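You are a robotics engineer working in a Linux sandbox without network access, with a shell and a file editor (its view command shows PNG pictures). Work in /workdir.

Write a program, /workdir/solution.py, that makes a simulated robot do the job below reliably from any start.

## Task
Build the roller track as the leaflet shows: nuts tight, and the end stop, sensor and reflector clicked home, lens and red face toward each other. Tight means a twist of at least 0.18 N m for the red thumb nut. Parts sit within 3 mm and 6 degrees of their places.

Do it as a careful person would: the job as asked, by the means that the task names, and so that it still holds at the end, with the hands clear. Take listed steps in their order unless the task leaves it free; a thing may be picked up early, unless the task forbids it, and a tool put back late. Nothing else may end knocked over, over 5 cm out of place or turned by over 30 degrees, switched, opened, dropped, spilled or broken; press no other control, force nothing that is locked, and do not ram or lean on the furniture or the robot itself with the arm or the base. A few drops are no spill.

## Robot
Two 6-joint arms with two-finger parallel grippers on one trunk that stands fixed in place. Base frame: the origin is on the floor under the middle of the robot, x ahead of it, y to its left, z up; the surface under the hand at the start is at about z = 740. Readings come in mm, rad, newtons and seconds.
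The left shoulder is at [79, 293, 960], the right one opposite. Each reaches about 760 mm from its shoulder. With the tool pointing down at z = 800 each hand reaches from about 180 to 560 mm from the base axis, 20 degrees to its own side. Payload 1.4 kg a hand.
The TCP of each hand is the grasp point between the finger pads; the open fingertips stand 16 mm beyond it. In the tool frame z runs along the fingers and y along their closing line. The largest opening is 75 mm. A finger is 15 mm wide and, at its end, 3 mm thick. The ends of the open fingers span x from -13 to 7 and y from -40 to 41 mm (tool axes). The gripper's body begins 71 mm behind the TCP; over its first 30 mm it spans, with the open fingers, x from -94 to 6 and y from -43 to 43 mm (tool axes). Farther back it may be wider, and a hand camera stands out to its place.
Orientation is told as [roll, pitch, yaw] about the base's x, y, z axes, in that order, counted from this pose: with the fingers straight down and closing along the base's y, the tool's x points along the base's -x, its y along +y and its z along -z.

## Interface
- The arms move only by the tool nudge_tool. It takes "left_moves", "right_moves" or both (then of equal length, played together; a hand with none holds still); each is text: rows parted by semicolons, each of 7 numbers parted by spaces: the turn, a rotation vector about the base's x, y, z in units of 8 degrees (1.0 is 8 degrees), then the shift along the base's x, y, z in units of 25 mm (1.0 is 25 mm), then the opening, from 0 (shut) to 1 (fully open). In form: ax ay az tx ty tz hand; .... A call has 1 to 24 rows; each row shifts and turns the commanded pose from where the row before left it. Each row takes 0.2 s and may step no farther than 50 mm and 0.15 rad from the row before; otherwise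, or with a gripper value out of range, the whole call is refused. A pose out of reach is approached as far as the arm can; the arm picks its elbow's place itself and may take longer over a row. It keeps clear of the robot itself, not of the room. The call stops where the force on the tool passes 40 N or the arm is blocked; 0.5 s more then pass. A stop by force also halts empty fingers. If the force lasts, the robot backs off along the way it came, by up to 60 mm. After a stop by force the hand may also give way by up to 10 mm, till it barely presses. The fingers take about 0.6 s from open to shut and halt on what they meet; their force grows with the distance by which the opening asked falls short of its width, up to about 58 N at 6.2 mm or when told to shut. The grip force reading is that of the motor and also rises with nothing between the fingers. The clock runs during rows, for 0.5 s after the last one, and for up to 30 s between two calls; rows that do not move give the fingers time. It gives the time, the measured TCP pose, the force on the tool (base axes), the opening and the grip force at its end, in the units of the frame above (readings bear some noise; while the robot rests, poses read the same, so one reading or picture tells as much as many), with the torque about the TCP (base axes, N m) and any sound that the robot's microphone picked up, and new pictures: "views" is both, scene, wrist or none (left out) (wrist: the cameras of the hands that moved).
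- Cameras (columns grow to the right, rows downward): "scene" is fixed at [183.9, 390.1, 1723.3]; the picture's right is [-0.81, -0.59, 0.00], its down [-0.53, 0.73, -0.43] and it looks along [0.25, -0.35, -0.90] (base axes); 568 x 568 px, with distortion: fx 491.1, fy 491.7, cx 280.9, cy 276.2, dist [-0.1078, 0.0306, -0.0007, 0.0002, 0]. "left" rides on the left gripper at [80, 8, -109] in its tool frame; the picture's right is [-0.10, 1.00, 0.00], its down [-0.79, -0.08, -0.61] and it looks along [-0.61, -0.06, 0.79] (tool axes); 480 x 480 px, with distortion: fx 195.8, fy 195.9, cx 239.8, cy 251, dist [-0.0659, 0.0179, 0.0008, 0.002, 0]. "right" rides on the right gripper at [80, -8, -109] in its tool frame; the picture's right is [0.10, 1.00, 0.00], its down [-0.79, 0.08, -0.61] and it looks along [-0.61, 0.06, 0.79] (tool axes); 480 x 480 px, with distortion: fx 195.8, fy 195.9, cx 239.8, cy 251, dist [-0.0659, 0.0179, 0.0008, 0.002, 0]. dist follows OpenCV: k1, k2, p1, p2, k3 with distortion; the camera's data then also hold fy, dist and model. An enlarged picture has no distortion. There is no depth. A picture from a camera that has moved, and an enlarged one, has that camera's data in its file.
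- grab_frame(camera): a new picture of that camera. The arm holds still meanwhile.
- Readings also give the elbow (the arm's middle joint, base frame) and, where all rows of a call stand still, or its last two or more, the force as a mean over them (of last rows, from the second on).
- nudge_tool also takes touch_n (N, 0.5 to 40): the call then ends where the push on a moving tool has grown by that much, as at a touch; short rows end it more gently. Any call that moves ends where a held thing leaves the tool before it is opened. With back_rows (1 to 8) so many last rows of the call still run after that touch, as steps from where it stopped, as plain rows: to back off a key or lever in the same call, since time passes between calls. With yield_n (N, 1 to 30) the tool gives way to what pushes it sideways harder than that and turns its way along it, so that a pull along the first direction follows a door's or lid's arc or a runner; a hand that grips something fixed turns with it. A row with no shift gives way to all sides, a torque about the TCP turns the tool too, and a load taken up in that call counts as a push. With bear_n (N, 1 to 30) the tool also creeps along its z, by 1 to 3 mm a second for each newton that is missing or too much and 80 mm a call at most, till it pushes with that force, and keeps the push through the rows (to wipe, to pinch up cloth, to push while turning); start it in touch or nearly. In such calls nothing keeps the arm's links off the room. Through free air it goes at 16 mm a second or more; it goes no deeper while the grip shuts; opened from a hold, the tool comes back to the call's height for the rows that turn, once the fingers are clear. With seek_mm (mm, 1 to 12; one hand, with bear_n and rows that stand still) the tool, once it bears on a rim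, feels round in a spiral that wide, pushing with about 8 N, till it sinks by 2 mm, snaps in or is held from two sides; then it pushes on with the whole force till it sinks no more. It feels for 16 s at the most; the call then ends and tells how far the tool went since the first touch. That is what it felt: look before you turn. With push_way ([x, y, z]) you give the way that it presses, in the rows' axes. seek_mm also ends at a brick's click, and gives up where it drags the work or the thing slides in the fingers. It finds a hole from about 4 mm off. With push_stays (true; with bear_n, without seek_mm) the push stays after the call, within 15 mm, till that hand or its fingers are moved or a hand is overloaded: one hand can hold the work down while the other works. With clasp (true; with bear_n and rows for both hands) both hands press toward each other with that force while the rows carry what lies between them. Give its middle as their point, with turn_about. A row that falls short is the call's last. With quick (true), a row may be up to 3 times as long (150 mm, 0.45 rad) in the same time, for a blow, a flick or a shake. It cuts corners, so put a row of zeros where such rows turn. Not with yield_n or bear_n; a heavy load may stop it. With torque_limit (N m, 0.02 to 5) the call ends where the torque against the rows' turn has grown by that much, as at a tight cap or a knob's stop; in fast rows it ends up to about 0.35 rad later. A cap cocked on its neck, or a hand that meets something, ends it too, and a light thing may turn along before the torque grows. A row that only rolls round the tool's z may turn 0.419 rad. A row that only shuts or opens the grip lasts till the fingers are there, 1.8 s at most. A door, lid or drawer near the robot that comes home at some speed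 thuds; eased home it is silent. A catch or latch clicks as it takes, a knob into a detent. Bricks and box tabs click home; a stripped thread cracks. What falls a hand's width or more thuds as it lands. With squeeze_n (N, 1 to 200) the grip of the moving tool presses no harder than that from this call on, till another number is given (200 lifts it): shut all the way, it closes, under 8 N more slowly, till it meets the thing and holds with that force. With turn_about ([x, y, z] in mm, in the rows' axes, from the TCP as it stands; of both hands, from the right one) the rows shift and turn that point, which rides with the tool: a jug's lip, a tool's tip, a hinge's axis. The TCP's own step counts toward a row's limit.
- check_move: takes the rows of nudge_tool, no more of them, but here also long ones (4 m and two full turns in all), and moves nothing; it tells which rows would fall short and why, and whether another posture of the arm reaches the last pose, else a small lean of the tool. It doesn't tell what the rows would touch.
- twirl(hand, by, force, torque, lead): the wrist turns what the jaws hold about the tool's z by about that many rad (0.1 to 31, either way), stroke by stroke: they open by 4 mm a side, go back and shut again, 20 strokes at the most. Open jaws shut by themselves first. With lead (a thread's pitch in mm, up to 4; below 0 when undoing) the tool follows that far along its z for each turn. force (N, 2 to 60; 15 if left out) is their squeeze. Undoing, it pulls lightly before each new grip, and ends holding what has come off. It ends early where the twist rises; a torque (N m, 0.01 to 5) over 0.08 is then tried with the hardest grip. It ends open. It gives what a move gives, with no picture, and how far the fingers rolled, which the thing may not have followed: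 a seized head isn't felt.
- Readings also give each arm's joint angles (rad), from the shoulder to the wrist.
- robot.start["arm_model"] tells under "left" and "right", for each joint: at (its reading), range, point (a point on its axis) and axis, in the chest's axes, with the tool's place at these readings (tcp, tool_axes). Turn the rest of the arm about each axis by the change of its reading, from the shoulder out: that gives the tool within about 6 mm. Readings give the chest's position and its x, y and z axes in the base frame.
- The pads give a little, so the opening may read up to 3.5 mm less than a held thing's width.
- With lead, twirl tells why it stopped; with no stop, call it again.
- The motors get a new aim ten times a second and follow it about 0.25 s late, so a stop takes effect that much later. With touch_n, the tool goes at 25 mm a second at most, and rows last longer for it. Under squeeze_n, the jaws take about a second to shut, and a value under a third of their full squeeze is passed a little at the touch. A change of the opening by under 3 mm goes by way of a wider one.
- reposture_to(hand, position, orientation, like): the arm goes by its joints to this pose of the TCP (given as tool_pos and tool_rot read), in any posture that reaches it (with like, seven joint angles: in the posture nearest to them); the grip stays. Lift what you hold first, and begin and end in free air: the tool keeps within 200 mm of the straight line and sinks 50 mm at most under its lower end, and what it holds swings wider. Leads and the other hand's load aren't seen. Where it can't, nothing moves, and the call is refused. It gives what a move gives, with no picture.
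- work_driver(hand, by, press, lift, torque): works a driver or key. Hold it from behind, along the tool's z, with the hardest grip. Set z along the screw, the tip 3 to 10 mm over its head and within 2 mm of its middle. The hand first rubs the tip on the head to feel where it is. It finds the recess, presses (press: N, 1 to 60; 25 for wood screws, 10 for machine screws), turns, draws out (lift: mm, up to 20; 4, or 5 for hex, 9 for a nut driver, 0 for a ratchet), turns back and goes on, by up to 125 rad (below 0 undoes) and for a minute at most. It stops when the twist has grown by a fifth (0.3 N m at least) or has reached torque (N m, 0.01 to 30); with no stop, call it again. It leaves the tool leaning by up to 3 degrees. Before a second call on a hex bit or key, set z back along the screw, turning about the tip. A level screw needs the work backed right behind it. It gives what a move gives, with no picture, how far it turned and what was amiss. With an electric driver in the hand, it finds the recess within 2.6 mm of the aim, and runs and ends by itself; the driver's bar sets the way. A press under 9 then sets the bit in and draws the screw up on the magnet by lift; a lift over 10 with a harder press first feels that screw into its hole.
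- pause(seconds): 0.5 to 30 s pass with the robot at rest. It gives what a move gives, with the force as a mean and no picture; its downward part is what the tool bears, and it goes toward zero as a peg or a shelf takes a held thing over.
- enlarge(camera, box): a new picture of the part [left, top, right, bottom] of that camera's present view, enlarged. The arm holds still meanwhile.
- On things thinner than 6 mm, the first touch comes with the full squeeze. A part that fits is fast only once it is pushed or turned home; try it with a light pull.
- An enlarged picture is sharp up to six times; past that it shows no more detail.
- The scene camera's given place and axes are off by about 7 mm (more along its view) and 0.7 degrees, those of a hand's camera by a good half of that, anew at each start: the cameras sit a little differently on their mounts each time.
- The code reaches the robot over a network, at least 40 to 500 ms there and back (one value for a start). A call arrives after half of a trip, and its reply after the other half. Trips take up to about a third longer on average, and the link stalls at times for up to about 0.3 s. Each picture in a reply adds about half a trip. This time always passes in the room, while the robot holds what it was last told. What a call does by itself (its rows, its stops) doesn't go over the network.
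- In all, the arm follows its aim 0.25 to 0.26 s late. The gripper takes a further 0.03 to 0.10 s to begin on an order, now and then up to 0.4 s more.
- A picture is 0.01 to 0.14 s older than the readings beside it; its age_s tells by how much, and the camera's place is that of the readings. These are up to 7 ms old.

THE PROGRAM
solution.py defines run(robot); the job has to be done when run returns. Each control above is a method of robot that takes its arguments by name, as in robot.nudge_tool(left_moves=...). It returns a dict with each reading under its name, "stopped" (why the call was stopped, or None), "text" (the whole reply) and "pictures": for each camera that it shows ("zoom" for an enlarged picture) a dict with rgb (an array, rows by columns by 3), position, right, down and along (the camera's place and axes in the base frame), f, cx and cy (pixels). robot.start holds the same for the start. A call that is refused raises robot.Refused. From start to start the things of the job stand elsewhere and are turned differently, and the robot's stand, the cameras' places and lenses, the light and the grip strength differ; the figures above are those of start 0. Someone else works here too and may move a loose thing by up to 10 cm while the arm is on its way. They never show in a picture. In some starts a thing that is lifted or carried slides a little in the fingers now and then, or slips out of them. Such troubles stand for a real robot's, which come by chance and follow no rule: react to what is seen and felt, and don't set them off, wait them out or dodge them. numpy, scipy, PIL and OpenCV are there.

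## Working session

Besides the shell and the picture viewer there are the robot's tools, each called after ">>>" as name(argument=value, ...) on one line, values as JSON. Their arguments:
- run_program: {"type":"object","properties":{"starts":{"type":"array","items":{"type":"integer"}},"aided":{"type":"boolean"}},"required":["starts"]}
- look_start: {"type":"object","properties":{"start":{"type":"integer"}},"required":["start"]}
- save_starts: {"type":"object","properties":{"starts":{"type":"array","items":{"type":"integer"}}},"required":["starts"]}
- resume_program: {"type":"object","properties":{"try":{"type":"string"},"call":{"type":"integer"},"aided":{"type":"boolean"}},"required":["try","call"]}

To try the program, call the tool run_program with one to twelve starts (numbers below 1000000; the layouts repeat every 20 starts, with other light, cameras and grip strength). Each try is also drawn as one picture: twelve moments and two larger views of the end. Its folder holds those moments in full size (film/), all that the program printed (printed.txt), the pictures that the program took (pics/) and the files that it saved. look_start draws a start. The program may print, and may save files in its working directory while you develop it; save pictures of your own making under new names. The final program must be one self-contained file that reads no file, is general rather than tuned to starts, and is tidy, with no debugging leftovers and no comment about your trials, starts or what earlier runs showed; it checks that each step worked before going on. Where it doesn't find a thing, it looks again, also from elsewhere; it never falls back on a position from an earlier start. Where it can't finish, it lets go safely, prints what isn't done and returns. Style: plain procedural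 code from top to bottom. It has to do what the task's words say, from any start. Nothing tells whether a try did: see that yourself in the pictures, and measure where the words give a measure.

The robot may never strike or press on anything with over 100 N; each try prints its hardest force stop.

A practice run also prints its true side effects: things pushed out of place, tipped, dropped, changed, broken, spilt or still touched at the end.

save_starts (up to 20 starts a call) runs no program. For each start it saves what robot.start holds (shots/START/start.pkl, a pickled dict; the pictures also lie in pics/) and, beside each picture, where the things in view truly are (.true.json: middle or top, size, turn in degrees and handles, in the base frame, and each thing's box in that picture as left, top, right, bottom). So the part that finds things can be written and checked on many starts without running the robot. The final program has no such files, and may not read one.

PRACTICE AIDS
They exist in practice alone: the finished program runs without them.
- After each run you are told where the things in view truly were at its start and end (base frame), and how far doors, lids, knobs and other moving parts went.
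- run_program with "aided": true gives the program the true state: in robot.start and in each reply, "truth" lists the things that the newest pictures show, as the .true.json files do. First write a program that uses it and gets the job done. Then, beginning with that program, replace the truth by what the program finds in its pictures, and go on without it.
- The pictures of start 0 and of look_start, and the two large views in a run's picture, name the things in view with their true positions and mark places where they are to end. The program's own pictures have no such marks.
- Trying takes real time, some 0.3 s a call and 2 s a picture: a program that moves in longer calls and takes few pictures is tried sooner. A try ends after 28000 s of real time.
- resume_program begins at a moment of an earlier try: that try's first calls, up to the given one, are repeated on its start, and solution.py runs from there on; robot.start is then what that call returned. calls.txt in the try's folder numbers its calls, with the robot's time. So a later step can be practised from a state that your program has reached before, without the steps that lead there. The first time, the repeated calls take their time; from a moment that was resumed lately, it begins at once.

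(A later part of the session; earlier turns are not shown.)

```bash
cd /workdir && wc -l src/*.py && cat src/a_head.py src/b_kin.py src/f_motion.py
```

```text
    82 src/a_head.py
    47 src/b_kin.py
   226 src/c_models.py
   266 src/d_vision.py
   289 src/e_belief.py
   305 src/f_motion.py
   390 src/g_survey.py
   362 src/h_plan.py
   238 src/i_handle.py
   169 src/j_bring.py
   261 src/k_steps.py
    19 src/l_run.py
    80 src/z_dev.py
  2734 total
"""Builds the roller track that the leaflet shows, with two soft arms and their hand cameras.

Lengths are in mm and poses are 4 x 4 matrices in the base frame.  Parts are measured by fitting
edge models to pictures; every fit also refines a model of the arms' errors.
"""
import re
from functools import lru_cache
from itertools import product

import cv2
import numpy as np
from scipy.linalg import eigh
from scipy.spatial import ConvexHull, distance_matrix
from scipy.spatial.transform import Rotation

TABLE = 740.0
HANDS = ('left', 'right')
SIDE = {'left': 1, 'right': -1}
UP = np.array([0.0, 0.0, 1.0])


# ---------------------------------------------------------------- geometry

def shift(x=0.0, y=0.0, z=0.0):
    T = np.eye(4)
    T[:3, 3] = x, y, z
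    return T


def spin(axis, angle):
    T = np.eye(4)
    j, k = (axis + 1) % 3, (axis + 2) % 3
    T[j, j] = T[k, k] = np.cos(angle)
    T[k, j] = np.sin(angle)
    T[j, k] = -T[k, j]
    return T


def rot_x(degrees):
    return spin(0, np.radians(degrees))


def rot_y(degrees):
    return spin(1, np.radians(degrees))


def rot_z(degrees):
    return spin(2, np.radians(degrees))


def inverse(T):
    out = np.eye(4)
    out[:3, :3] = T[:3, :3].T
    out[:3, 3] = -T[:3, :3].T @ T[:3, 3]
    return out


def apply(T, points):
    return np.asarray(points, float) @ T[:3, :3].T + T[:3, 3]


def nudged(T, d):
    """T shifted by d[:3] and turned about its own origin by d[3:], both in the outer axes."""
    out = np.eye(4)
    out[:3, :3] = cv2.Rodrigues(np.array(d[3:6], float))[0] @ T[:3, :3]
    out[:3, 3] = T[:3, 3] + d[:3]
    return out


def gap(A, B):
    """The d with nudged(B, d) == A."""
    return np.r_[A[:3, 3] - B[:3, 3], Rotation.from_matrix(A[:3, :3] @ B[:3, :3].T).as_rotvec()]


def unit(v):
    return v / np.maximum(np.linalg.norm(v, axis=-1, keepdims=True), 1e-9)


def yaw_of(T):
    return np.degrees(np.arctan2(T[1, 0], T[0, 0]))


# ---------------------------------------------------------------- arm kinematics

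JOINT_LOW = np.array([-2.583, -1.536, 0.26, -1.536, 0.035, -2.059])
JOINT_HIGH = np.array([3.019, 2.059, 3.054, 1.536, 3.107, 2.059])
TOOL_DOWN = rot_y(180)


def chain(hand, q):
    """The tool's pose, and a point on each joint's axis with that axis."""
    s = -SIDE[hand]
    links = ((shift(60, 300 * SIDE[hand], 960), 2, s, 0), (shift(20, 0, 0), 1, 1, 0), (shift(0, 0, 264), 1, 1, 0),
             (shift(-60, 0, 245), 1, 1, 0), (shift(0, 0, 74), 0, s, np.pi / 2), (np.eye(4), 2, s, 0))
    T, points, axes = np.eye(4), [], []
    for (link, axis, sign, zero), angle in zip(links, q):
        T = T @ link @ spin(axis, sign * (angle - zero))
        points.append(T[:3, 3])
        axes.append(sign * T[:3, axis])
    return T @ shift(44, 0, 166.3), np.array(points), np.array(axes)


def forward(hand, q):
    return chain(hand, q)[0]


def jacobian(hand, q):
    T, points, axes = chain(hand, q)
    return T, np.vstack([np.cross(axes, T[:3, 3] - points).T, axes.T])


def joints_for(hand, T):
    """Joint angles for a tool pose or a stack of them; the arm is stretched toward one out of reach."""
    s = -SIDE[hand]
    x, y, z, place = (T[..., :3, k] for k in range(4))
    wrist = place - 44 * x - 166.3 * z - (60, 300 * SIDE[hand], 960)
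    heading = np.arctan2(wrist[..., 1], wrist[..., 0])
    cos, sin = np.cos(heading), np.sin(heading)
    pitch = np.arctan2(cos * z[..., 0] + sin * z[..., 1], -z[..., 2])
    yaw = np.arcsin(np.clip(cos * z[..., 1] - sin * z[..., 0], -1, 1))
    unrolled = -np.stack([np.cos(pitch) * cos, np.cos(pitch) * sin, np.sin(pitch)], -1)
    roll = np.arctan2(-(unrolled * y).sum(-1), (unrolled * x).sum(-1))
    out, up = np.hypot(wrist[..., 0], wrist[..., 1]) - 20 - 74 * np.sin(pitch), wrist[..., 2] + 74 * np.cos(pitch)
    fore, bent = np.hypot(60, 245), np.arctan2(60, 245)
    elbow = np.arccos(np.clip((out ** 2 + up ** 2 - 264 ** 2 - fore ** 2) / (2 * 264 * fore), -1, 1))
    shoulder = np.arctan2(out, up) - np.arctan2(fore * np.sin(elbow), 264 + fore * np.cos(elbow))
    return np.stack([s * heading, shoulder, elbow + bent, np.pi - pitch - shoulder - elbow - bent, np.pi / 2 - s * yaw, s * roll], -1)


# ---------------------------------------------------------------- moving

STICTION = np.array([5, 14, 10, 7, 8, 8]) * 1e-3
STIFFNESS = np.array([80, 80, 80, 10, 10, 10]) * 1e3
SCATTER = np.array([25, 40, 40, 30, 25, 30]) * 1e-4
JOINT_STEP = np.array([0.09, 0.08, 0.09, 0.12, 0.12, 0.4])
TRAVEL_HEIGHT = 125.0


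class Trouble(Exception):
    """A step did not work out."""


def tool_pose(position, heading=0.0, pitch=0.0, roll=0.0):
    """Fingers down, then leaning forward by pitch, with forward turned to heading."""
    return shift(*position) @ rot_z(heading) @ rot_y(-pitch) @ rot_z(roll) @ TOOL_DOWN


def strain(hand, T):
    """How awkward a tool pose (or each of a stack) is for an arm: about 0 to 3, infinite where out of reach.

    An arm with a sagging wrist tends to swing when it is nearly straight; such a pose is the last resort."""
    q = joints_for(hand, T) - arms[hand]['offsets']
    base, elbow, yaw = q[..., 0], q[..., 2], q[..., 4]
    calm = 0.45 + 0.25 * ramp(arms[hand]['offsets'][3], 0.03, 0.075)
    spare = np.minimum(q - JOINT_LOW, JOINT_HIGH - q)[..., [1, 3, 4, 5]].min(-1)
    off_trunk = T[..., 0, 3] - 190 * T[..., 0, 2] - 235 + 0.6 * np.maximum(T[..., 2, 3] - 790, 0)
    cost = 2 * ramp(elbow, 1.1, calm) ** 2 + 60 * np.maximum(calm - elbow, 0) + ramp(elbow, 2.2, 2.8) + ramp(spare, 0.3, 0.06)
    cost = cost + 0.3 * np.abs(yaw - np.pi / 2) + ramp(base, 0.7, 1.25) + ramp(off_trunk, 35, 0)
    return np.where((elbow < 0.45) | (elbow > 2.8) | (spare < 0.06) | (np.abs(base) > 1.25) | (off_trunk < 0), np.inf, cost)


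def toward_shoulder(hand, T):
    return unit(np.array([60, 300 * SIDE[hand], T[2, 3]]) - T[:3, 3])


def raised(hand, T, height):
    """The tool pose T lifted, and drawn in, leant or rolled back as far as the arm's reach demands."""
    back, unroll = toward_shoulder(hand, T), SIDE[hand] * np.sign(joints_for(hand, T)[5])
    for step in range(30):
        for lean, roll in ((0, 0), (step, 0), (step, step)):
            pose = nudged(T, np.r_[height * UP + 5 * step * back, 0.01 * lean * np.cross(UP, back)]) @ rot_z(roll * unroll)
            if strain(hand, pose) < 2.6 + 0.05 * step:
                return pose
    return shift(*height * (UP + back)) @ T


def line(hand, start, goal):
    """Joint angles along a straight line of the tool."""
    d = gap(goal, start)
    count = int(np.linalg.norm(d[:3]) / 8 + np.linalg.norm(d[3:]) / 0.05) + 1
    return [joints_for(hand, nudged(start, d * k / count)) for k in range(1, count + 1)]


def paced(hand, path, speed, rate):
    """The path from the present joints on, cut into rows that the arm can follow; speed and rate are in mm and rad a row."""
    corners = np.array([true_joints(hand), *path])
    fine = np.vstack([np.linspace(a, b, int(np.abs(b - a).max() / 0.03) + 1, endpoint=False)
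                      for a, b in zip(corners, corners[1:])] + [corners[-1]])
    poses = [forward(hand, q) for q in fine]
    steps = np.array([gap(b, a) for a, b in zip(poses, poses[1:])])
    slow = np.where(fine[1:, 2] < 0.9, 0.6, 1)
    cost = np.max([np.linalg.norm(steps[:, :3], axis=1) / speed, np.linalg.norm(steps[:, 3:], axis=1) / rate,
                   np.abs(np.diff(fine, axis=0) / JOINT_STEP).max(1) / slow], axis=0)
    clock = np.r_[0, np.cumsum(cost + 1e-9)]
    count = int(clock[-1]) + 1 + (clock[-1] > 0.5) + (clock[-1] > 3)
    shares = np.minimum(np.minimum(np.arange(1, count + 1) * 0.5, np.arange(count, 0, -1) * 0.4), 1)
    times = np.cumsum(shares) / shares.sum() * clock[-1]
    return np.stack([np.interp(times, clock, fine[:, j]) for j in range(6)], 1)


def weight_lead(hand, q):
    return arms[hand]['weight'] * jacobian(hand, q)[1][2] / STIFFNESS


def aims_for(hand, rows, push):
    """The commands that take the true joints through these rows, against stiction and backlash, and build up a push."""
    arm, aims = arms[hand], []
    moved_to, aim = true_joints(hand), arm['aim'] - arm['push']
    for k, q in enumerate(rows, 1):
        moving = np.abs(q - moved_to) > 0.0006
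        arm['way'] = np.where(moving, np.sign(q - moved_to), 0 if arm['loaded'] else arm['way'])
        fresh = q - arm['offsets'] - arm['wobble'] + arm['sag'] + weight_lead(hand, q)
        fresh += np.where(moving, arm['way'] * (arm['stick'] + arm['backlash']), arm['play'] * arm['backlash'])
        aim = np.where(moving | arm['loaded'], fresh, aim)
        moved_to, arm['loaded'] = np.where(moving, q, moved_to), False
        aims.append(aim + arm['push'] + (push - arm['push']) * k / len(rows))
    arm['push'] = push
    return aims


def rows_for(hand, aims, opening=None, quick=False):
    arm, rows = arms[hand], []
    opening = arm['opening'] if opening is None else opening
    for aim in aims:
        aim = np.clip(aim, JOINT_LOW + [0, 0, 0.12, 0, 0, 0], JOINT_HIGH)
        d = gap(forward(hand, aim), forward(hand, arm['aim']))
        parts = int(max(np.linalg.norm(d[:3]) / 49, np.linalg.norm(d[3:]) / (0.44 if quick else 0.148))) + 1
        rows += [np.r_[np.degrees(d[3:]) / 8 / parts, d[:3] / 25 / parts, opening / 75]] * parts
        arm['aim'] = aim
    return rows


def lose_aim(hand):
    """The robot has shifted its command by itself, to about where the tool is."""
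    arms[hand].update(aim=arms[hand]['read'], push=np.zeros(6), astray=True)


def restate_aim(hand):
    """Gives the command outright, which rows cannot do."""
    q = arms[hand]['aim']
    T = forward(hand, q) @ TOOL_DOWN
    try:
        reply = take_readings(session['robot'].reposture_to(hand=hand, position=T[:3, 3].tolist(), like=np.insert(q, 2, 0).tolist(),
                                                            orientation=Rotation.from_matrix(T[:3, :3]).as_euler('xyz').tolist()))
    except session['robot'].Refused:
        return
    arms[hand]['astray'] = False
    if reply['stopped']:
        lose_aim(hand)


def take_back(hand, rows):
    """These rows were not played after all."""
    T = forward(hand, arms[hand]['aim'])
    for row in rows[::-1]:
        T = nudged(T, -np.r_[25 * row[3:6], np.radians(8 * row[:3])])
    arms[hand].update(aim=joints_for(hand, T), astray=True, loaded=True)


def has_slipped_out(hand):
    return arms[hand]['holds'] and arms[hand]['width'] < arms[hand]['grip']['width'] - 5.5


def play(rows, **options):
    """Sends rows for one hand or both."""
    count = max(len(r) for r in rows.values())
    rows = {hand: r + [np.r_[np.zeros(6), r[-1][6]]] * (count - len(r)) for hand, r in rows.items()}
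    for first in range(0, count, 24):
        texts = {hand + '_moves': ';'.join(' '.join(f'{v:.5f}' for v in row) for row in r[first:first + 24])
                 for hand, r in rows.items()}
        try:
            reply = take_readings(session['robot'].nudge_tool(**texts, **options))
        except session['robot'].Refused as refusal:
            for hand in rows:
                take_back(hand, rows[hand][first:])
            raise Trouble(f'a move was refused: {refusal}') from None
        short = re.search(r'out of reach.*?row (\d+)', reply['text'])
        for hand in rows:
            arms[hand]['opening'] = 75 * rows[hand][0][6]
            if reply['stopped']:
                lose_aim(hand)
            elif short:
                take_back(hand, rows[hand][first + int(short[1]) - 1:])
        if short or reply['stopped']:
            raise Trouble('the arm did not get there: ' + (reply['stopped'] or short[0]))
        if any(has_slipped_out(hand) for hand in HANDS):
            raise Trouble('a part has slipped out')


def learn_lag(hand, before, goal):
    """Learns from an arrival in free air how far each joint stays behind its command."""
    arm = arms[hand]
    if arm['astray'] or np.linalg.norm(gap(where(hand), forward(hand, goal)).reshape(2, 3), axis=1) @ (1, 100) > 9:
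        arm.update(aim=arm['aim'] - arm['sag'], sag=np.zeros(6))
        restate_aim(hand)
        return
    short = np.clip(goal - true_joints(hand), -0.015, 0.015) * (np.abs(goal - before) > 0.0006)
    arm['sag'] = np.clip(arm['sag'] + (0.25 + 0.4 * ramp(np.abs(goal - before).sum(), 0.1, 1)) * short, -0.02, 0.02)
    arm['stick'] = np.clip(arm['stick'] + 0.15 * short * arm['way'], 0.3 * STICTION, 2.5 * STICTION)


def follow(paths, speed=36, opening=None, pushes=None, rate=0.11):
    """Takes hands along joint paths.  Where they touch something, pushes gives what each joint is to lead by."""
    rows, before, quick = {}, {}, rate > 0.14
    for hand, path in paths.items():
        before[hand] = true_joints(hand)
        aims = aims_for(hand, paced(hand, path, speed, rate), pushes[hand] if pushes else np.zeros(6))
        rows[hand] = rows_for(hand, aims + aims[-1:], opening, quick)
        arms[hand]['loaded'] = bool(pushes)
    play(rows, **({'quick': True} if quick else {}))
    for hand, path in paths.items():
        note('arrive', hand, before[hand], path[-1], pushes)
        if not pushes:
            learn_lag(hand, before[hand], path[-1])


def push_for(hand, force, point=None):
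    """What the joints have to lead by for the tool to push with this force at a point."""
    T, J = jacobian(hand, true_joints(hand))
    lever = np.zeros(3) if point is None else point - T[:3, 3]
    return J.T @ np.r_[force, np.cross(lever, force)] / STIFFNESS


def slide(hand, goal, speed=12, force=None, point=None):
    follow({hand: line(hand, where(hand), goal)}, speed, pushes=None if force is None else {hand: push_for(hand, force, point)})


def settle(hand, goal, points, tolerance, upright=0.4, tries=4):
    """Brings points that ride on the tool to where the tool pose goal has them.  Tells whether they are there.

    A joint that breaks loose overshoots a little, so as few joints are moved as will do."""
    weights = np.r_[1, 1, upright, 25, 25, 25]
    for attempt in range(tries + 1):
        q = true_joints(hand)
        T, J = jacobian(hand, q)
        misses = np.array([weights * gap(goal @ shift(*point), T @ shift(*point)) for point in points])
        close = np.linalg.norm(misses, axis=1).max() < tolerance
        if close or attempt == tries:
            return close
        slopes, best = np.vstack([weights[:, None] * carried(J, T, T @ shift(*point)) for point in points]), np.inf
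        for chosen in list(product((0, 1), repeat=6))[1:]:
            A = slopes * chosen
            step = np.linalg.solve(A.T @ A + 100 * np.eye(6), A.T @ misses.ravel())
            expected = np.sum((misses.ravel() - A @ step) ** 2) + np.sum((A * SCATTER) ** 2)
            if expected < best and np.abs(step) @ chosen > 0.0007:
                best, aim = expected, q + step
        follow({hand: [aim]}, 12)


def relax(hands):
    follow({hand: [true_joints(hand)] for hand in hands}, pushes={hand: np.zeros(6) for hand in hands})


def set_fingers(openings, **options):
    play({hand: rows_for(hand, [arms[hand]['aim']] * 2, opening) for hand, opening in openings.items()}, **options)


def out_of(T, length):
    """The tool pose T drawn upward in the plane of the pads."""
    return shift(*length * unit(UP - T[2, 1] * T[:3, 1])) @ T


def at_travel_height(hand, T):
    points = [(0, 0, 18), (95, 0, -94), (95, 0, -124)]
    if arms[hand]['holds']:
        points = np.vstack([points, apply(relative(arms[hand]['holds'], hand), frames[arms[hand]['holds']]['model']['points'])])
    return raised(hand, T, max(0, TABLE + TRAVEL_HEIGHT - apply(T, points)[:, 2].min()))


def route(hand, goal):
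    """A path to a tool pose: straight if that is close by, else up, across and down."""
    now = where(hand)
    d = gap(goal, now)
    if np.linalg.norm(d[:2]) < 25 and np.abs(joints_for(hand, goal) - true_joints(hand))[4:].max() < 0.25:
        return line(hand, now, goal)
    top = at_travel_height(hand, goal)
    return line(hand, now, at_travel_height(hand, now)) + [joints_for(hand, top)] + line(hand, top, goal)


def rest_pose(hand):
    return tool_pose((300, 450 * SIDE[hand], 960), 20 * SIDE[hand], 10)


def stand_aside(hand):
    if np.linalg.norm(gap(rest_pose(hand), where(hand))[:3]) > 40:
        follow({hand: route(hand, rest_pose(hand))})


def other(hand):
    return HANDS[hand == 'left']


def skeleton(hand, q):
    """Points along an arm and through its hand."""
    T, joints = chain(hand, q)[:2]
    corners = np.vstack([joints[2:5], apply(T, [(-44, 0, -90), (0, 0, 0), (80, 0, -109)])])
    return np.vstack([np.linspace(a, b, 7) for a, b in zip(corners, corners[1:])])


def travel(hand, goal, opening=None):
    stand_aside(other(hand))
    follow({hand: route(hand, goal)}, opening=opening)


def reach_of(hand, point):
    return np.hypot(point[0] - 60, point[1] - 300 * SIDE[hand])


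def reach_to(point):
    return min(reach_of(hand, point) for hand in HANDS)


def camera_poses(hand, target, dips, distances):
    """Places of a hand's camera, and its tool poses in free air, from which the target shows above the fingertips."""
    poses = np.array([tool_pose(target - distance * (rot_z(heading) @ rot_y(dip))[:3, 0], heading, 90 - dip, roll)
                      for heading in range(0, 360, 15) for dip in dips for distance in distances for roll in (0, 45, -45)])
    eyes, poses = poses[:, :3, 3], poses @ rot_y(12) @ shift(-80, 0, 109)
    usable = (poses[:, 2, 3] > TABLE + TRAVEL_HEIGHT + 18) & (eyes[:, 0] > 200) & (strain(hand, poses) < 1.5)
    return eyes[usable], poses[usable]


def viewpoints(target, count):
    """The nearer hand, and tool poses from which it looks down on the target from different sides."""
    hand = min(HANDS, key=lambda hand: reach_of(hand, target) + 200 * bool(arms[hand]['holds']))
    eyes, poses = camera_poses(hand, target, (30, 38, 46, 55, 65, 78), (290, 350, 430, 520))
    ways, apart, chosen = unit(eyes - target), 0.7, []
    merits = ways[:, 2] - np.linalg.norm(eyes - target, axis=1) / 900 - 0.2 * strain(hand, poses)
    merits += np.random.default_rng(session['views']).uniform(0, 0.15, len(poses))    # a second look comes from elsewhere
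    for _ in range(count if len(poses) else 0):
        chosen.append(np.argmax(merits + 1.5 * apart))
        apart = np.minimum(apart, np.linalg.norm(ways - ways[chosen[-1]], axis=1))
    return hand, poses[chosen]
```

```bash
cd /workdir && cat src/k_steps.py src/l_run.py
```

```text
# ---------------------------------------------------------------- the leaflet's steps

HOLES, PINS, FOOT = [(x, 0, 0) for x in both(STUD_X)], [(x, 0, 0) for x in both(STUD_Y)], [(0, 0, 0)]
RAIL_TOP = PLATE_TOP + RAIL_HEIGHT
STRIP_TOP = RAIL_TOP + STRIP_HEIGHT
POST_DEPTH = SOCKET_TOP - PLATE_TOP

# For each kind: the points of it that have to meet their places, the height at which they go in, and how well to aim.
ENTRIES = {'rail': (HOLES, STUD_TOP - PLATE_TOP, 1.2), 'strip': (HOLES, STUD_TOP - RAIL_TOP, 1.2),
           'steel': (PINS, 15.5, 1.3), 'orange': (PINS, 15.5, 1.3), 'nut': (FOOT, STUD_TOP - STRIP_TOP, 1.0),
           'stop': ([(x, 0, 0) for x in both(25)], POST_DEPTH, 1.0), 'sensor': (FOOT, POST_DEPTH, 1.0), 'reflector': (FOOT, POST_DEPTH, 1.0)}

NUT_GRIP = make_grip((0, 0, 9.5), 0, 15, 10, 25.4)['held']
NUT_SQUEEZE, NUT_OPENING = 52, 42
FREE_RUN, LONGEST_RUN = 5.3 * 360, 10 * 360
TIGHT = 0.36    # N m as read: the asked twist and the most that the joints' friction adds


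def height_of(name, place):
    """How high the highest of a thing's meeting points is above its place."""
    return misses(name, place, ENTRIES[kind_of(name)][0])[:, 2].max()


def rub(hand, tool, radius):
    """Rubs the held thing lightly on a rim, in a spiral round the tool pose, so that it sinks in where it fits."""
    spiral = [rot_z(180 * r)[:3, 0] * r for r in np.arange(1, radius, 1 / 6)]
    follow({hand: [joints_for(hand, shift(*step) @ tool) for step in spiral]}, 2.5, pushes={hand: np.zeros(6)})


def enter(hand, place):
    """Lowers the held thing until it has gone into its place."""
    name = arms[hand]['holds']
    points, entry, tolerance = ENTRIES[kind_of(name)]
    for _ in range(4):
        line_up(hand, place, points, entry + 4, tolerance)
        for radius in (0, 4, 6):
            if radius:
                rub(hand, tool_for(hand, where('plate') @ place, entry - 4), radius)
                note('rubbed', name, misses(name, place, points), radius)
            slide(hand, tool_for(hand, where('plate') @ place, entry - 6), 3, force=-2 * UP)
            inspect(hand)
            note('pressed', name, misses(name, place, points), radius)
            if height_of(name, place) < entry - 3.5:
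                break
        if height_of(name, place) < entry - 3.5 and np.abs(misses(name, place, points)[:, :2]).max() < 4:
            return
        slide(hand, shift(0, 0, entry + 6 - misses(name, place, points)[:, 2].min()) @ where(hand), 6)
    raise Trouble(f'the {name} does not go in')


def push_home(hand, place):
    """Lowers the held thing step by step; where it catches, it is rubbed loose rather than forced."""
    name, caught = arms[hand]['holds'], 0
    while caught < 5:
        before = height_of(name, place)
        slide(hand, tool_for(hand, where('plate') @ place, max(0, before - 15)), 5, force=-(3 + caught) * UP)
        inspect(hand)
        height = height_of(name, place)
        note('home', name, caught, misses(name, place, ENTRIES[kind_of(name)][0]))
        if height < 3 + caught:
            return
        if height > before - 5:
            caught += 1
            rub(hand, tool_for(hand, where('plate') @ place, height - 4), 3 + caught)
    raise Trouble(f'the {name} does not go home')


def click_home(hand, place):
    """Presses the held thing in until it clicks, or until it is down and holds against a light pull."""
    name = arms[hand]['holds']
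    for force in (6, 10, 15, 20, 26):
        slide(hand, tool_for(hand, where('plate') @ place), 4, force=-force * UP, point=where(name)[:3, 3])
        inspect(hand)
        note('home', name, force, misses(name, place, ENTRIES[kind_of(name)][0]), arms[hand]['force'], session['clicked'])
        if not session['clicked'] and force >= 15 and height_of(name, place) < 2:
            slide(hand, where(hand), 4, force=3 * UP, point=where(name)[:3, 3])
            inspect(hand)
            session['clicked'] = height_of(name, place) < 2
        if session['clicked']:
            return
    raise Trouble(f'the {name} does not click')


def turning_range(hand, name):
    """The longest run of headings, clockwise, through which a hand can turn a nut."""
    inward = toward_shoulder(hand, where(name))
    headings = np.degrees(np.arctan2(-inward[1], -inward[0])) + np.arange(125, -126, -2.5)
    easy = strain(hand, shift(*where(name)[:3, 3]) @ np.array([rot_z(heading) for heading in headings]) @ NUT_GRIP) < 2.9
    runs = np.split(headings, np.nonzero(np.diff(easy))[0] + 1)[int(not easy[0])::2]
    return max(runs, key=len, default=headings[:0])


def tighten(name, place):
    """Turns a nut down stroke by stroke until the twist stays high; the grip slips before the thread could strip."""
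    def seat(heading):
        return shift(*(where('plate') @ place)[:3, 3] + max(0, height_of(name, place)) * UP) @ rot_z(heading) @ NUT_GRIP

    def turn(start, end, pushes=None):
        headings = np.linspace(start, end, int(abs(end - start) / 8) + 2)[1:]
        follow({hand: [joints_for(hand, seat(heading)) for heading in headings]}, pushes=pushes, rate=0.36)

    hand = max(HANDS, key=lambda hand: (len(turning_range(hand, name)), -reach_of(hand, where(name)[:3, 3])))
    headings = turning_range(hand, name)
    if len(headings) < 20:
        raise Trouble(f'the {name} is out of reach')
    first, last, firm = headings[0], headings[-1], 0
    note('tighten', name, hand, first, last)
    travel(hand, raised(hand, seat(first), 22), NUT_OPENING)
    while firm < 2:
        doubt(name, (0, 0, 0.5, 0, 0, 0))
        if look(hand, *landmarks(), name) is False or session['turned'][name] > LONGEST_RUN:
            raise Trouble(f'the {name} does not run down the stud')
        if np.linalg.norm(gap(seat(first), where(hand))[:3]) > 8:
            slide(hand, seat(first), 8)
        settle(hand, seat(first), [(0, 0, 10)], 2.2, upright=1, tries=2)
        set_fingers({hand: 0}, squeeze_n=NUT_SQUEEZE)
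        if abs(arms[hand]['width'] - 24.5) > 2.5:
            raise Trouble(f'the fingers missed the {name}')
        heading = first
        while heading > last + 5 and firm < 2 and np.linalg.norm(gap(seat(heading), where(hand))[:2]) < 5:
            step = min(heading - last, 12 if firm else max(28, FREE_RUN - session['turned'][name]))
            turn(heading, heading - step, {hand: push_for(hand, -UP * (session['turned'][name] < 360))})
            heading -= step
            session['turned'][name] += step
            firm = firm + 1 if arms[hand]['twist'] > TIGHT else 0
            note('turned', name, session['turned'][name], arms[hand]['twist'], height_of(name, place), arms[hand]['width'], gap(where(hand), seat(heading)))
        if firm:
            relax([hand])
        set_fingers({hand: NUT_OPENING})
        if firm < 2:
            turn(heading, first)
    slide(hand, raised(hand, where(hand), 40), 10)
    doubt(name, (0, 0, 1, 0, 0, 0))
    look(hand, *landmarks(), name)
    note('TIGHT', name, misses(name, place, FOOT))
    if height_of(name, place) > 2.5:
        raise Trouble(f'the {name} sticks before it is down')


def confirm(hand, name, place):
    """Looks with both hands, if need be from higher up, whether a thing has stayed in its place."""
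    for height in (0, 30):
        if height:
            slide(hand, raised(hand, where(hand), height))
        put(name, 'plate', place, (1, 1.5, 0.7, 0.005, 0.005, 0.005))
        seen = look_across(hand, name) or look(hand, *landmarks(), name)
        note('FITTED', name, seen, misses(name, place, ENTRIES[kind_of(name)][0]))
        if seen and np.abs(misses(name, place, ENTRIES[kind_of(name)][0])).max() < 3.5:
            return
    if seen is False:
        find_again(name)
    if seen is not None and np.abs(misses(name, place, ENTRIES[kind_of(name)][0])).max() > 3.5:
        raise Trouble(f'the {name} has not stayed in its place')


def next_part(kind, place):
    """The loose part of a kind that is in a hand or on the plate, or else nearest at hand and to its place."""
    def effort(name):
        point = where(name)[:3, 3]
        hindrance = -2000 if frames[name]['parent'] in HANDS else -1000 if on_plate(name) else 1000 * has_fallen(name)
        return hindrance + reach_to(point) + 0.5 * np.linalg.norm(point - (where('plate') @ place)[:3, 3])

    return min((name for name in things(kind) if name not in session['fitted']), key=effort)


def fit_part(kind, places):
    """Fetches a part and fits it in one of its places, which are all as good as each other; returns the part and the place."""
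    name = next_part(kind, places[0])
    points, entry, _ = ENTRIES[kind]
    endings = holds(name, [where('plate') @ place for place in places], final_grips(name), 'held', entry + 10, 30)
    if not endings:
        raise Trouble(f'the place of the {name} is out of reach')
    hand = fetch(name, endings)
    place = min(places, key=lambda place: strain(hand, tool_for(hand, where('plate') @ place)))
    travel(hand, raised(hand, tool_for(hand, where('plate') @ place, entry), 22))
    doubt('plate', (0.2, 0.2, 0, 0, 0, 0.001))
    check_place(hand, 'plate')
    look_at_held(hand, *landmarks()[1:])
    post_lookout(hand, shift(0, 0, entry) @ where('plate') @ place, points)
    checkpoint(name + ' held')
    session['clicked'] = False
    enter(hand, place)
    if kind != 'nut':
        (click_home if kind in POSTS else push_home)(hand, place)
    let_go(hand, 'plate')
    confirm(hand, name, shift(0, 0, 6 * (kind == 'nut')) @ place)
    return name, place


def leaflet():
    """The parts in the leaflet's order: each one's kind and its places in the plate's frame."""
    def places(x, y, z, turns):
        return [shift(x, y, z) @ rot_z(turn) for turn in turns]

    steps = [('rail', places(0, y, PLATE_TOP, (0, 180))) for y in (STUD_Y, -STUD_Y)]
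    steps += [('steel', places(NOTCHES[k], 0, ROLLER_HEIGHT, both(90))) for k in (5, 3, 2, 1, 0)]
    steps += [('orange', places(NOTCHES[k], 0, ROLLER_HEIGHT, both(90))) for k in (6, 4)]
    steps += [('strip', places(0, y, RAIL_TOP, (0, 180))) for y in (STUD_Y, -STUD_Y)]
    steps += [('nut', places(x, y, STRIP_TOP, range(0, 360, 15))) for x, y in STUDS]
    return steps + [('stop', places(SLOT_X, 0, PLATE_TOP, both(90))), ('sensor', places(SOCKET_X, -SOCKET_Y, PLATE_TOP, [90])),
                    ('reflector', places(SOCKET_X, SOCKET_Y, PLATE_TOP, [-90]))]


def recover():
    """After a trouble: brings the hands into free air and finds what is lost."""
    for hand in HANDS:
        name = arms[hand]['holds']
        if has_slipped_out(hand):
            carry(hand, None)
            session['lost'][name] = where(name)
            put(name, *arms[hand]['origin'], LYING if arms[hand]['origin'][0] == 'table' else TUMBLED)
    for hand in HANDS:
        if where(hand)[2, 3] < TABLE + TRAVEL_HEIGHT:
            relax([hand])
            if not arms[hand]['holds'] and arms[hand]['opening'] < arms[hand]['width'] - 3:
                set_fingers({hand: arms[hand]['width'] + 12})
            slide(hand, raised(hand, where(hand), 30), 8)
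    for name in list(session['lost']):
        find_again(name)
    for hand in HANDS:
        if arms[hand]['holds']:
            doubt(arms[hand]['holds'], 2 * SLIDING)


def persist(step, *arguments):
    """Does a step, and does it again after a trouble; after several, with a fresh grip on its part."""
    for attempt in range(8):
        try:
            if attempt:
                recover()
            if attempt % 3 == 0 or step is not fit_part:
                empty_hands()
            return step(*arguments)
        except (Trouble, ValueError) as trouble:    # the latter from a fit that has nothing to go on
            note('TROUBLE', trouble, traceback.format_exc() * isinstance(trouble, ValueError))
            reason = trouble
    raise Trouble(reason)


def do_step(kind, places):
    if kind == 'strip' and any(kind_of(name) == 'strip' for name in session['fitted']):
        persist(gather_nuts)
    name, place = persist(fit_part, kind, places)
    if kind == 'nut':
        session['turned'][name] = 0
        checkpoint(name + ' on')
        persist(tighten, name, place)
    session['fitted'][name] = place
    put(name, 'plate', place, SEATED)
    checkpoint(name + ' fitted')


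def clear_hands():
    """Sets down whatever the hands still hold, and takes them out of the way."""
    session['lost'].clear()
    recover()
    empty_hands()
    for hand in HANDS:
        stand_aside(hand)


def run(robot):
    begin(robot)
    steps = leaflet()
    try:
        persist(find_everything)
        checkpoint('surveyed')
        persist(bring_plate)
        checkpoint('plate')
        while steps:
            do_step(*steps[0])
            steps.pop(0)
    except Trouble as trouble:
        print(f'Given up, as {trouble}.  Not done:', ', '.join(kind for kind, _ in steps))
    try:
        persist(clear_hands)
    except Trouble as trouble:
        print(f'The hands are not clear, as {trouble}.')
```

```bash
cd /workdir && cat src/e_belief.py
```

```text
# ---------------------------------------------------------------- what the robot believes

# frames: for each name its parent, its pose there, its model and its six places in the covariance.
# A hand's pose follows from the joint readings, their backlash, steady offsets and a passing wobble.
frames, arms, session = {}, {}, {}
BACKLASH = np.array([35, 10, 8, 8, 10, 12]) * 1e-4
WOBBLE = 0.0028
VIEWS_KEPT = 16
LYING = (4, 4, 0.1, 0.001, 0.001, 0.04)
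TUMBLED = (2.5, 2.5, 2.5, 0.08, 0.08, 0.08)
SLIDING = np.array([0.7, 0.03, 1, 0.0005, 0.02, 0.0005])
SEATED = (0.5, 0.5, 0.15, 0.001, 0.001, 0.003)
RANGE_ERROR = 0.015


def camera_mount(hand):
    return shift(80, 8 * SIDE[hand], -109) @ rot_z(5.71 * SIDE[hand]) @ rot_y(-37.7) @ rot_z(90)


def new_slot(sigmas):
    size = len(session['cov'])
    session['cov'] = np.pad(session['cov'], (0, 6))
    session['cov'][size:, size:] = np.diag(np.square(sigmas))
    return slice(size, size + 6)


def put(name, parent, pose, sigmas, model=None):
    """Enters a thing, or enters it anew, with errors of its own."""
    if name not in frames:
        frames[name] = {'slot': new_slot(sigmas), 'model': None}
    frames[name].update(parent=parent, pose=pose, model=model or frames[name]['model'])
    slot = frames[name]['slot']
    session['cov'][slot] = session['cov'][:, slot] = 0
    doubt(name, sigmas)


def doubt(name, sigmas):
    slot = arms[name]['wobble slot'] if name in HANDS else frames[name]['slot']
    session['cov'][slot, slot] += np.diag(np.square(np.broadcast_to(sigmas, 6)))


def true_joints(hand):
    arm = arms[hand]
    return arm['read'] - arm['play'] * arm['backlash'] + arm['offsets'] + arm['wobble']


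def where(name):
    if name is None:
        return np.eye(4)
    return forward(name, true_joints(name)) if name in HANDS else where(frames[name]['parent']) @ frames[name]['pose']


def relative(name, base):
    return inverse(where(base)) @ where(name)


def carried(slopes, start, end):
    """How a nudge of the pose start moves the pose end that rides on it."""
    return np.vstack([slopes[:3] + np.cross(slopes[3:].T, end[:3, 3] - start[:3, 3]).T, slopes[3:]])


def in_axes(T):
    return np.kron(np.eye(2), T[:3, :3])


def slopes_of(name):
    """How each error in the covariance nudges a frame."""
    slopes = np.zeros((6, len(session['cov'])))
    if name in HANDS:
        arm, J = arms[name], jacobian(name, true_joints(name))[1]
        slopes[:, arm['offsets slot']], slopes[:, arm['wobble slot']], slopes[:, arm['backlash slot']] = J, J, -J * arm['play']
    elif name is not None:
        parent = frames[name]['parent']
        slopes = carried(slopes_of(parent), where(parent), where(name))
        slopes[:, frames[name]['slot']] += in_axes(where(parent))
    return slopes


def relative_slopes(name, base):
    return in_axes(where(base)).T @ (slopes_of(name) - carried(slopes_of(base), where(base), where(name)))


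def sigmas_of(name, base='table'):
    slopes = relative_slopes(name, base)
    return np.sqrt(np.abs(np.diag(slopes @ session['cov'] @ slopes.T)))


def tie(name, parent, source=None):
    """Lets a frame ride on a parent, from where it (or source) is now and with the errors of that."""
    slopes, slot = relative_slopes(source or name, parent), frames[name]['slot']
    cross = slopes @ session['cov']
    own = cross @ slopes.T
    frames[name].update(pose=relative(source or name, parent), parent=parent)
    session['cov'][slot], session['cov'][:, slot] = cross, cross.T
    session['cov'][slot, slot] = own


def confine(name, pose, free):
    """Sets a frame to this pose, but for those of its six freedoms that are marked free."""
    slot = frames[name]['slot']
    frames[name]['pose'] = nudged(pose, gap(frames[name]['pose'], pose) * free)
    session['cov'][slot] *= np.array(free)[:, None]
    session['cov'][:, slot] *= free


def absorb(slopes, information, pull):
    """The Kalman step for a measurement in information form."""
    cross = session['cov'] @ slopes.T
    gain = cross @ np.linalg.inv(np.eye(6) + information @ slopes @ cross)
    change = gain @ pull
    cov = session['cov'] - gain @ information @ cross.T
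    session['cov'] = (cov + cov.T) / 2
    for frame in frames.values():
        frame['pose'] = nudged(frame['pose'], change[frame['slot']])
    for arm in arms.values():
        for error in ('offsets', 'wobble', 'backlash'):
            arm[error] = arm[error] + change[arm[error + ' slot']]


def read_joints(reply, hand):
    T = shift(*reply[hand + '_tool_pos'])
    T[:3, :3] = Rotation.from_euler('xyz', reply[hand + '_tool_rot']).as_matrix()
    return joints_for(hand, T @ TOOL_DOWN)


def take_readings(reply):
    for sound in re.findall(r'snap|click|pop', str(reply.get('heard', ''))):
        session['clicked'] = sound != 'pop'
    for hand, arm in arms.items():
        step = read_joints(reply, hand) - arm['read']
        arm['read'] = arm['read'] + step
        arm['play'] = np.clip(arm['play'] + step / np.maximum(arm['backlash'], 0.001), -1, 1)
        arm['width'] = reply[hand + '_gripper_width']
        arm['force'] = np.array(reply[hand + '_wrist_force'])
        arm['twist'] = reply[hand + '_wrist_torque'][2]
        keep, slot = np.exp(-np.abs(step).sum() / 0.8), arm['wobble slot']
        arm['wobble'] = keep * arm['wobble']
        session['cov'][slot] *= keep
        session['cov'][:, slot] *= keep
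        doubt(hand, np.hypot(WOBBLE * np.sqrt(1 - keep ** 2), np.clip(np.abs(step), 0.0003, 0.001)))
    return reply


def begin(robot):
    frames.clear()
    session.update(robot=robot, cov=np.zeros((0, 0)), casts={}, lenses={}, views=0, fitted={}, turned={}, faced=set(), lost={})
    put('table', None, shift(0, 0, TABLE - 1), (0, 0, 3, 0, 0, 0), table_model([(200, -900), (200, 900), (1200, -900), (1200, 900)]))
    for hand in HANDS:
        q = read_joints(robot.start, hand)
        arms[hand] = {'read': q, 'aim': q, 'opening': 75.0, 'holds': None, 'astray': False, 'loaded': False, 'weight': 0.0,
                      'way': np.zeros(6), 'sag': np.zeros(6), 'stick': STICTION, 'push': np.zeros(6),
                      'play': np.zeros(6), 'offsets': np.zeros(6), 'wobble': np.zeros(6),
                      'backlash': BACKLASH, 'backlash slot': new_slot(0.6 * BACKLASH),
                      'offsets slot': new_slot([0.015, 0.015, 0.015, 0.045, 0.045, 0.045]), 'wobble slot': new_slot([WOBBLE] * 6)}
        put(hand + ' camera', hand, camera_mount(hand), (3.5, 3.5, 3.5, 0.005, 0.005, 0.005))
    take_readings(robot.start)


# ---------------------------------------------------------------- looking

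def things(kind=''):
    return [name for name, frame in frames.items() if frame['model'] and name != 'table' and name.startswith(kind)]


def arm_bodies(hand, q, with_links=True):
    """Models and poses of the parts of an arm that can hide things."""
    T, points = chain(hand, q)[:2]
    links = new_model()
    for a, b in (*zip(points[1:4], points[2:5]), apply(T, [(90, 0, -100), (-44, 0, -150)])) if with_links else ():
        add_tube(links, a, b, 45, HAND, rings=(), sides=False)
    return [(hand_model(arms[hand]['width']), T), (links, np.eye(4))]


def view_from(hand, picture):
    """A view of a picture that a hand's camera has just taken; the place of the camera becomes a frame of its own."""
    view = make_view(picture, session['casts'][hand])
    session['views'] += 1
    frame = f"view {session['views'] % VIEWS_KEPT}"
    put(frame, None, np.eye(4), np.zeros(6))
    tie(frame, None, hand + ' camera')
    to_camera = inverse(where(frame))
    view.update(hand=hand, frame=frame,
                bodies=[(model, to_camera @ T) for side in HANDS for model, T in arm_bodies(side, true_joints(side), side != hand)])
    return view


def snap(hand):
    picture = session['robot'].grab_frame(camera=hand)['pictures'][hand]
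    if hand not in session['casts']:
        session['casts'][hand] = colour_cast(picture)
    view = view_from(hand, picture)
    session['lenses'][hand] = {'frame': hand + ' camera', **{key: view[key] for key in ('f', 'centre', 'dist', 'size')}}
    return view


def pixels_of(view, name, points):
    """Where a view shows points of a frame; those behind the camera are left out."""
    seen = apply(relative(name, view['frame']), points)
    return project(view, seen[seen[:, 2] > 0.3 * np.linalg.norm(seen, axis=1)])


def zoom(hand, name, margin=12):
    """An enlarged view of a thing, or None if it is out of the camera's sight."""
    lens = session['lenses'][hand]
    pixels = pixels_of(lens, name, frames[name]['model']['points'])
    pixels = pixels[inside(lens, pixels)]
    if not len(pixels):
        return None
    half = np.clip(np.ptp(pixels, axis=0).max() / 2 + margin, 40, 200)
    middle = np.clip((pixels.min(0) + pixels.max(0)) / 2, half, lens['size'] - half)
    box = [int(round(v)) for v in (*(middle - half), *(middle + half))]
    return view_from(hand, session['robot'].enlarge(camera=hand, box=box)['pictures']['zoom'])


def surroundings(view, name):
    """What else the view shows.  Fingers that hold the thing are given by their true outline."""
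    to_camera, holder = inverse(where(view['frame'])), frames[name]['parent']
    bodies = [(frames[thing]['model'], to_camera @ where(thing)) for thing in things() + ['table'] if thing != name]
    if holder in HANDS and holder != view['hand']:
        return bodies + [(gripper_model(arms[holder]['width']), to_camera @ where(holder))] + view['bodies'][2 * (holder == 'left'):][:2]
    return bodies + view['bodies']


def try_fit(view, name, model=None, others=None, slack=0.0):
    """Fits a thing in a view, without believing the result yet; slack (mm) widens the search."""
    guess, slopes = relative(name, view['frame']), relative_slopes(name, view['frame'])
    pixel = np.linalg.norm(guess[:3, 3]) / view['f'][0]
    search = 2 * slopes @ session['cov'] @ slopes.T + np.diag(np.repeat([0.5 * pixel, 0.002], 3) ** 2)
    if slack:
        loose = slopes[:, frames[name]['slot']] * slack * play_of(name)
        search += loose @ loose.T
    fit = fit_model(view, model or frames[name]['model'], guess, search, surroundings(view, name) if others is None else others)
    move = gap(fit['pose'], guess)
    errors = np.diag(np.repeat([0.05 + 0.1 * pixel, 0.0007], 3) ** 2)
    errors[:3, :3] += RANGE_ERROR ** 2 * np.outer(fit['middle'], fit['middle'])
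    soften = np.linalg.inv(np.eye(6) + fit['information'] @ errors)
    return {**fit, 'information': soften @ fit['information'], 'pull': soften @ (fit['information'] + np.linalg.inv(search)) @ move,
            'surprise': move @ np.linalg.solve(search, move), 'merit': fit['share'] + fit['support'], 'slack': slack}


def play_of(name):
    """The ways in which a thing may have shifted, for each mm."""
    parent = frames[name]['parent']
    return SLIDING if parent in HANDS else np.array([1, 1, 0, 0, 0, 0.004]) if parent == 'table' else np.repeat([1, 0.004], 3)


def measure(view, name, blame=None, slacks=(4, 10)):
    """Fits a thing in a view and takes the result over.  None: not in sight; False: not where expected.

    A surprise is laid on the thing, or on the frame blame."""
    fixed = name in session['fitted']
    if fixed:
        put(name, 'plate', session['fitted'][name], SEATED)
    fit = try_fit(view, name)
    for slack in () if frames[name]['parent'] == 'plate' else slacks:
        if fit['count'] >= 10 and fit['merit'] < 1.45:
            wider = try_fit(view, name, slack=slack)
            fit = wider if wider['merit'] > fit['merit'] + 0.2 and wider['count'] > 0.6 * fit['count'] else fit
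    note('fit', view, name, fit)
    if fit['count'] < 10:
        return None
    if fit['share'] < 0.6 or fit['support'] < 0.3 or (fixed and fit['surprise'] > 20):
        return False
    if fit['surprise'] > 20 or fit['slack']:
        doubt(blame or name, (fit['slack'] + np.sqrt(fit['surprise'] / 10)) * play_of(name))
    absorb(relative_slopes(name, view['frame']), fit['information'], fit['pull'])
    return True


def likeness(view, model, T, colour):
    """How well the head of a post at the pose T in the camera's frame tells where this colour shows and where not: 1 at best."""
    outline = project(view, apply(T, model['points'][model['points'][:, 2] > NECK]))
    low, high = np.maximum(outline.min(0), 0), np.minimum(outline.max(0), view['size'] - 1)
    pixels = np.stack(np.meshgrid(*np.linspace(low, high, 60).T), -1).reshape(-1, 2)
    directions = rays(view, pixels)
    depth, shown, _, owner = cast_rays(directions, [(model, T)] + view['bodies'])
    head = (owner == 0) & (shown != MARK) & (apply(inverse(T), directions * depth[:, None])[:, 2] > NECK)
    wrong = np.abs(lookup(view['maps'][colour], pixels[None])[0] - (shown == colour))
    return 1 - sum(wrong[group].sum() / (group.sum() + 40) for group in (head & (shown == colour), head & (shown != colour)))


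def measure_fingers(view):
    """Ties the camera to the fingers that it sees."""
    hand = view['hand']
    fit = try_fit(view, hand, finger_model(arms[hand]['width']), [])
    if fit['share'] > 0.7:
        absorb(relative_slopes(hand, view['frame']), fit['information'], fit['pull'])
```

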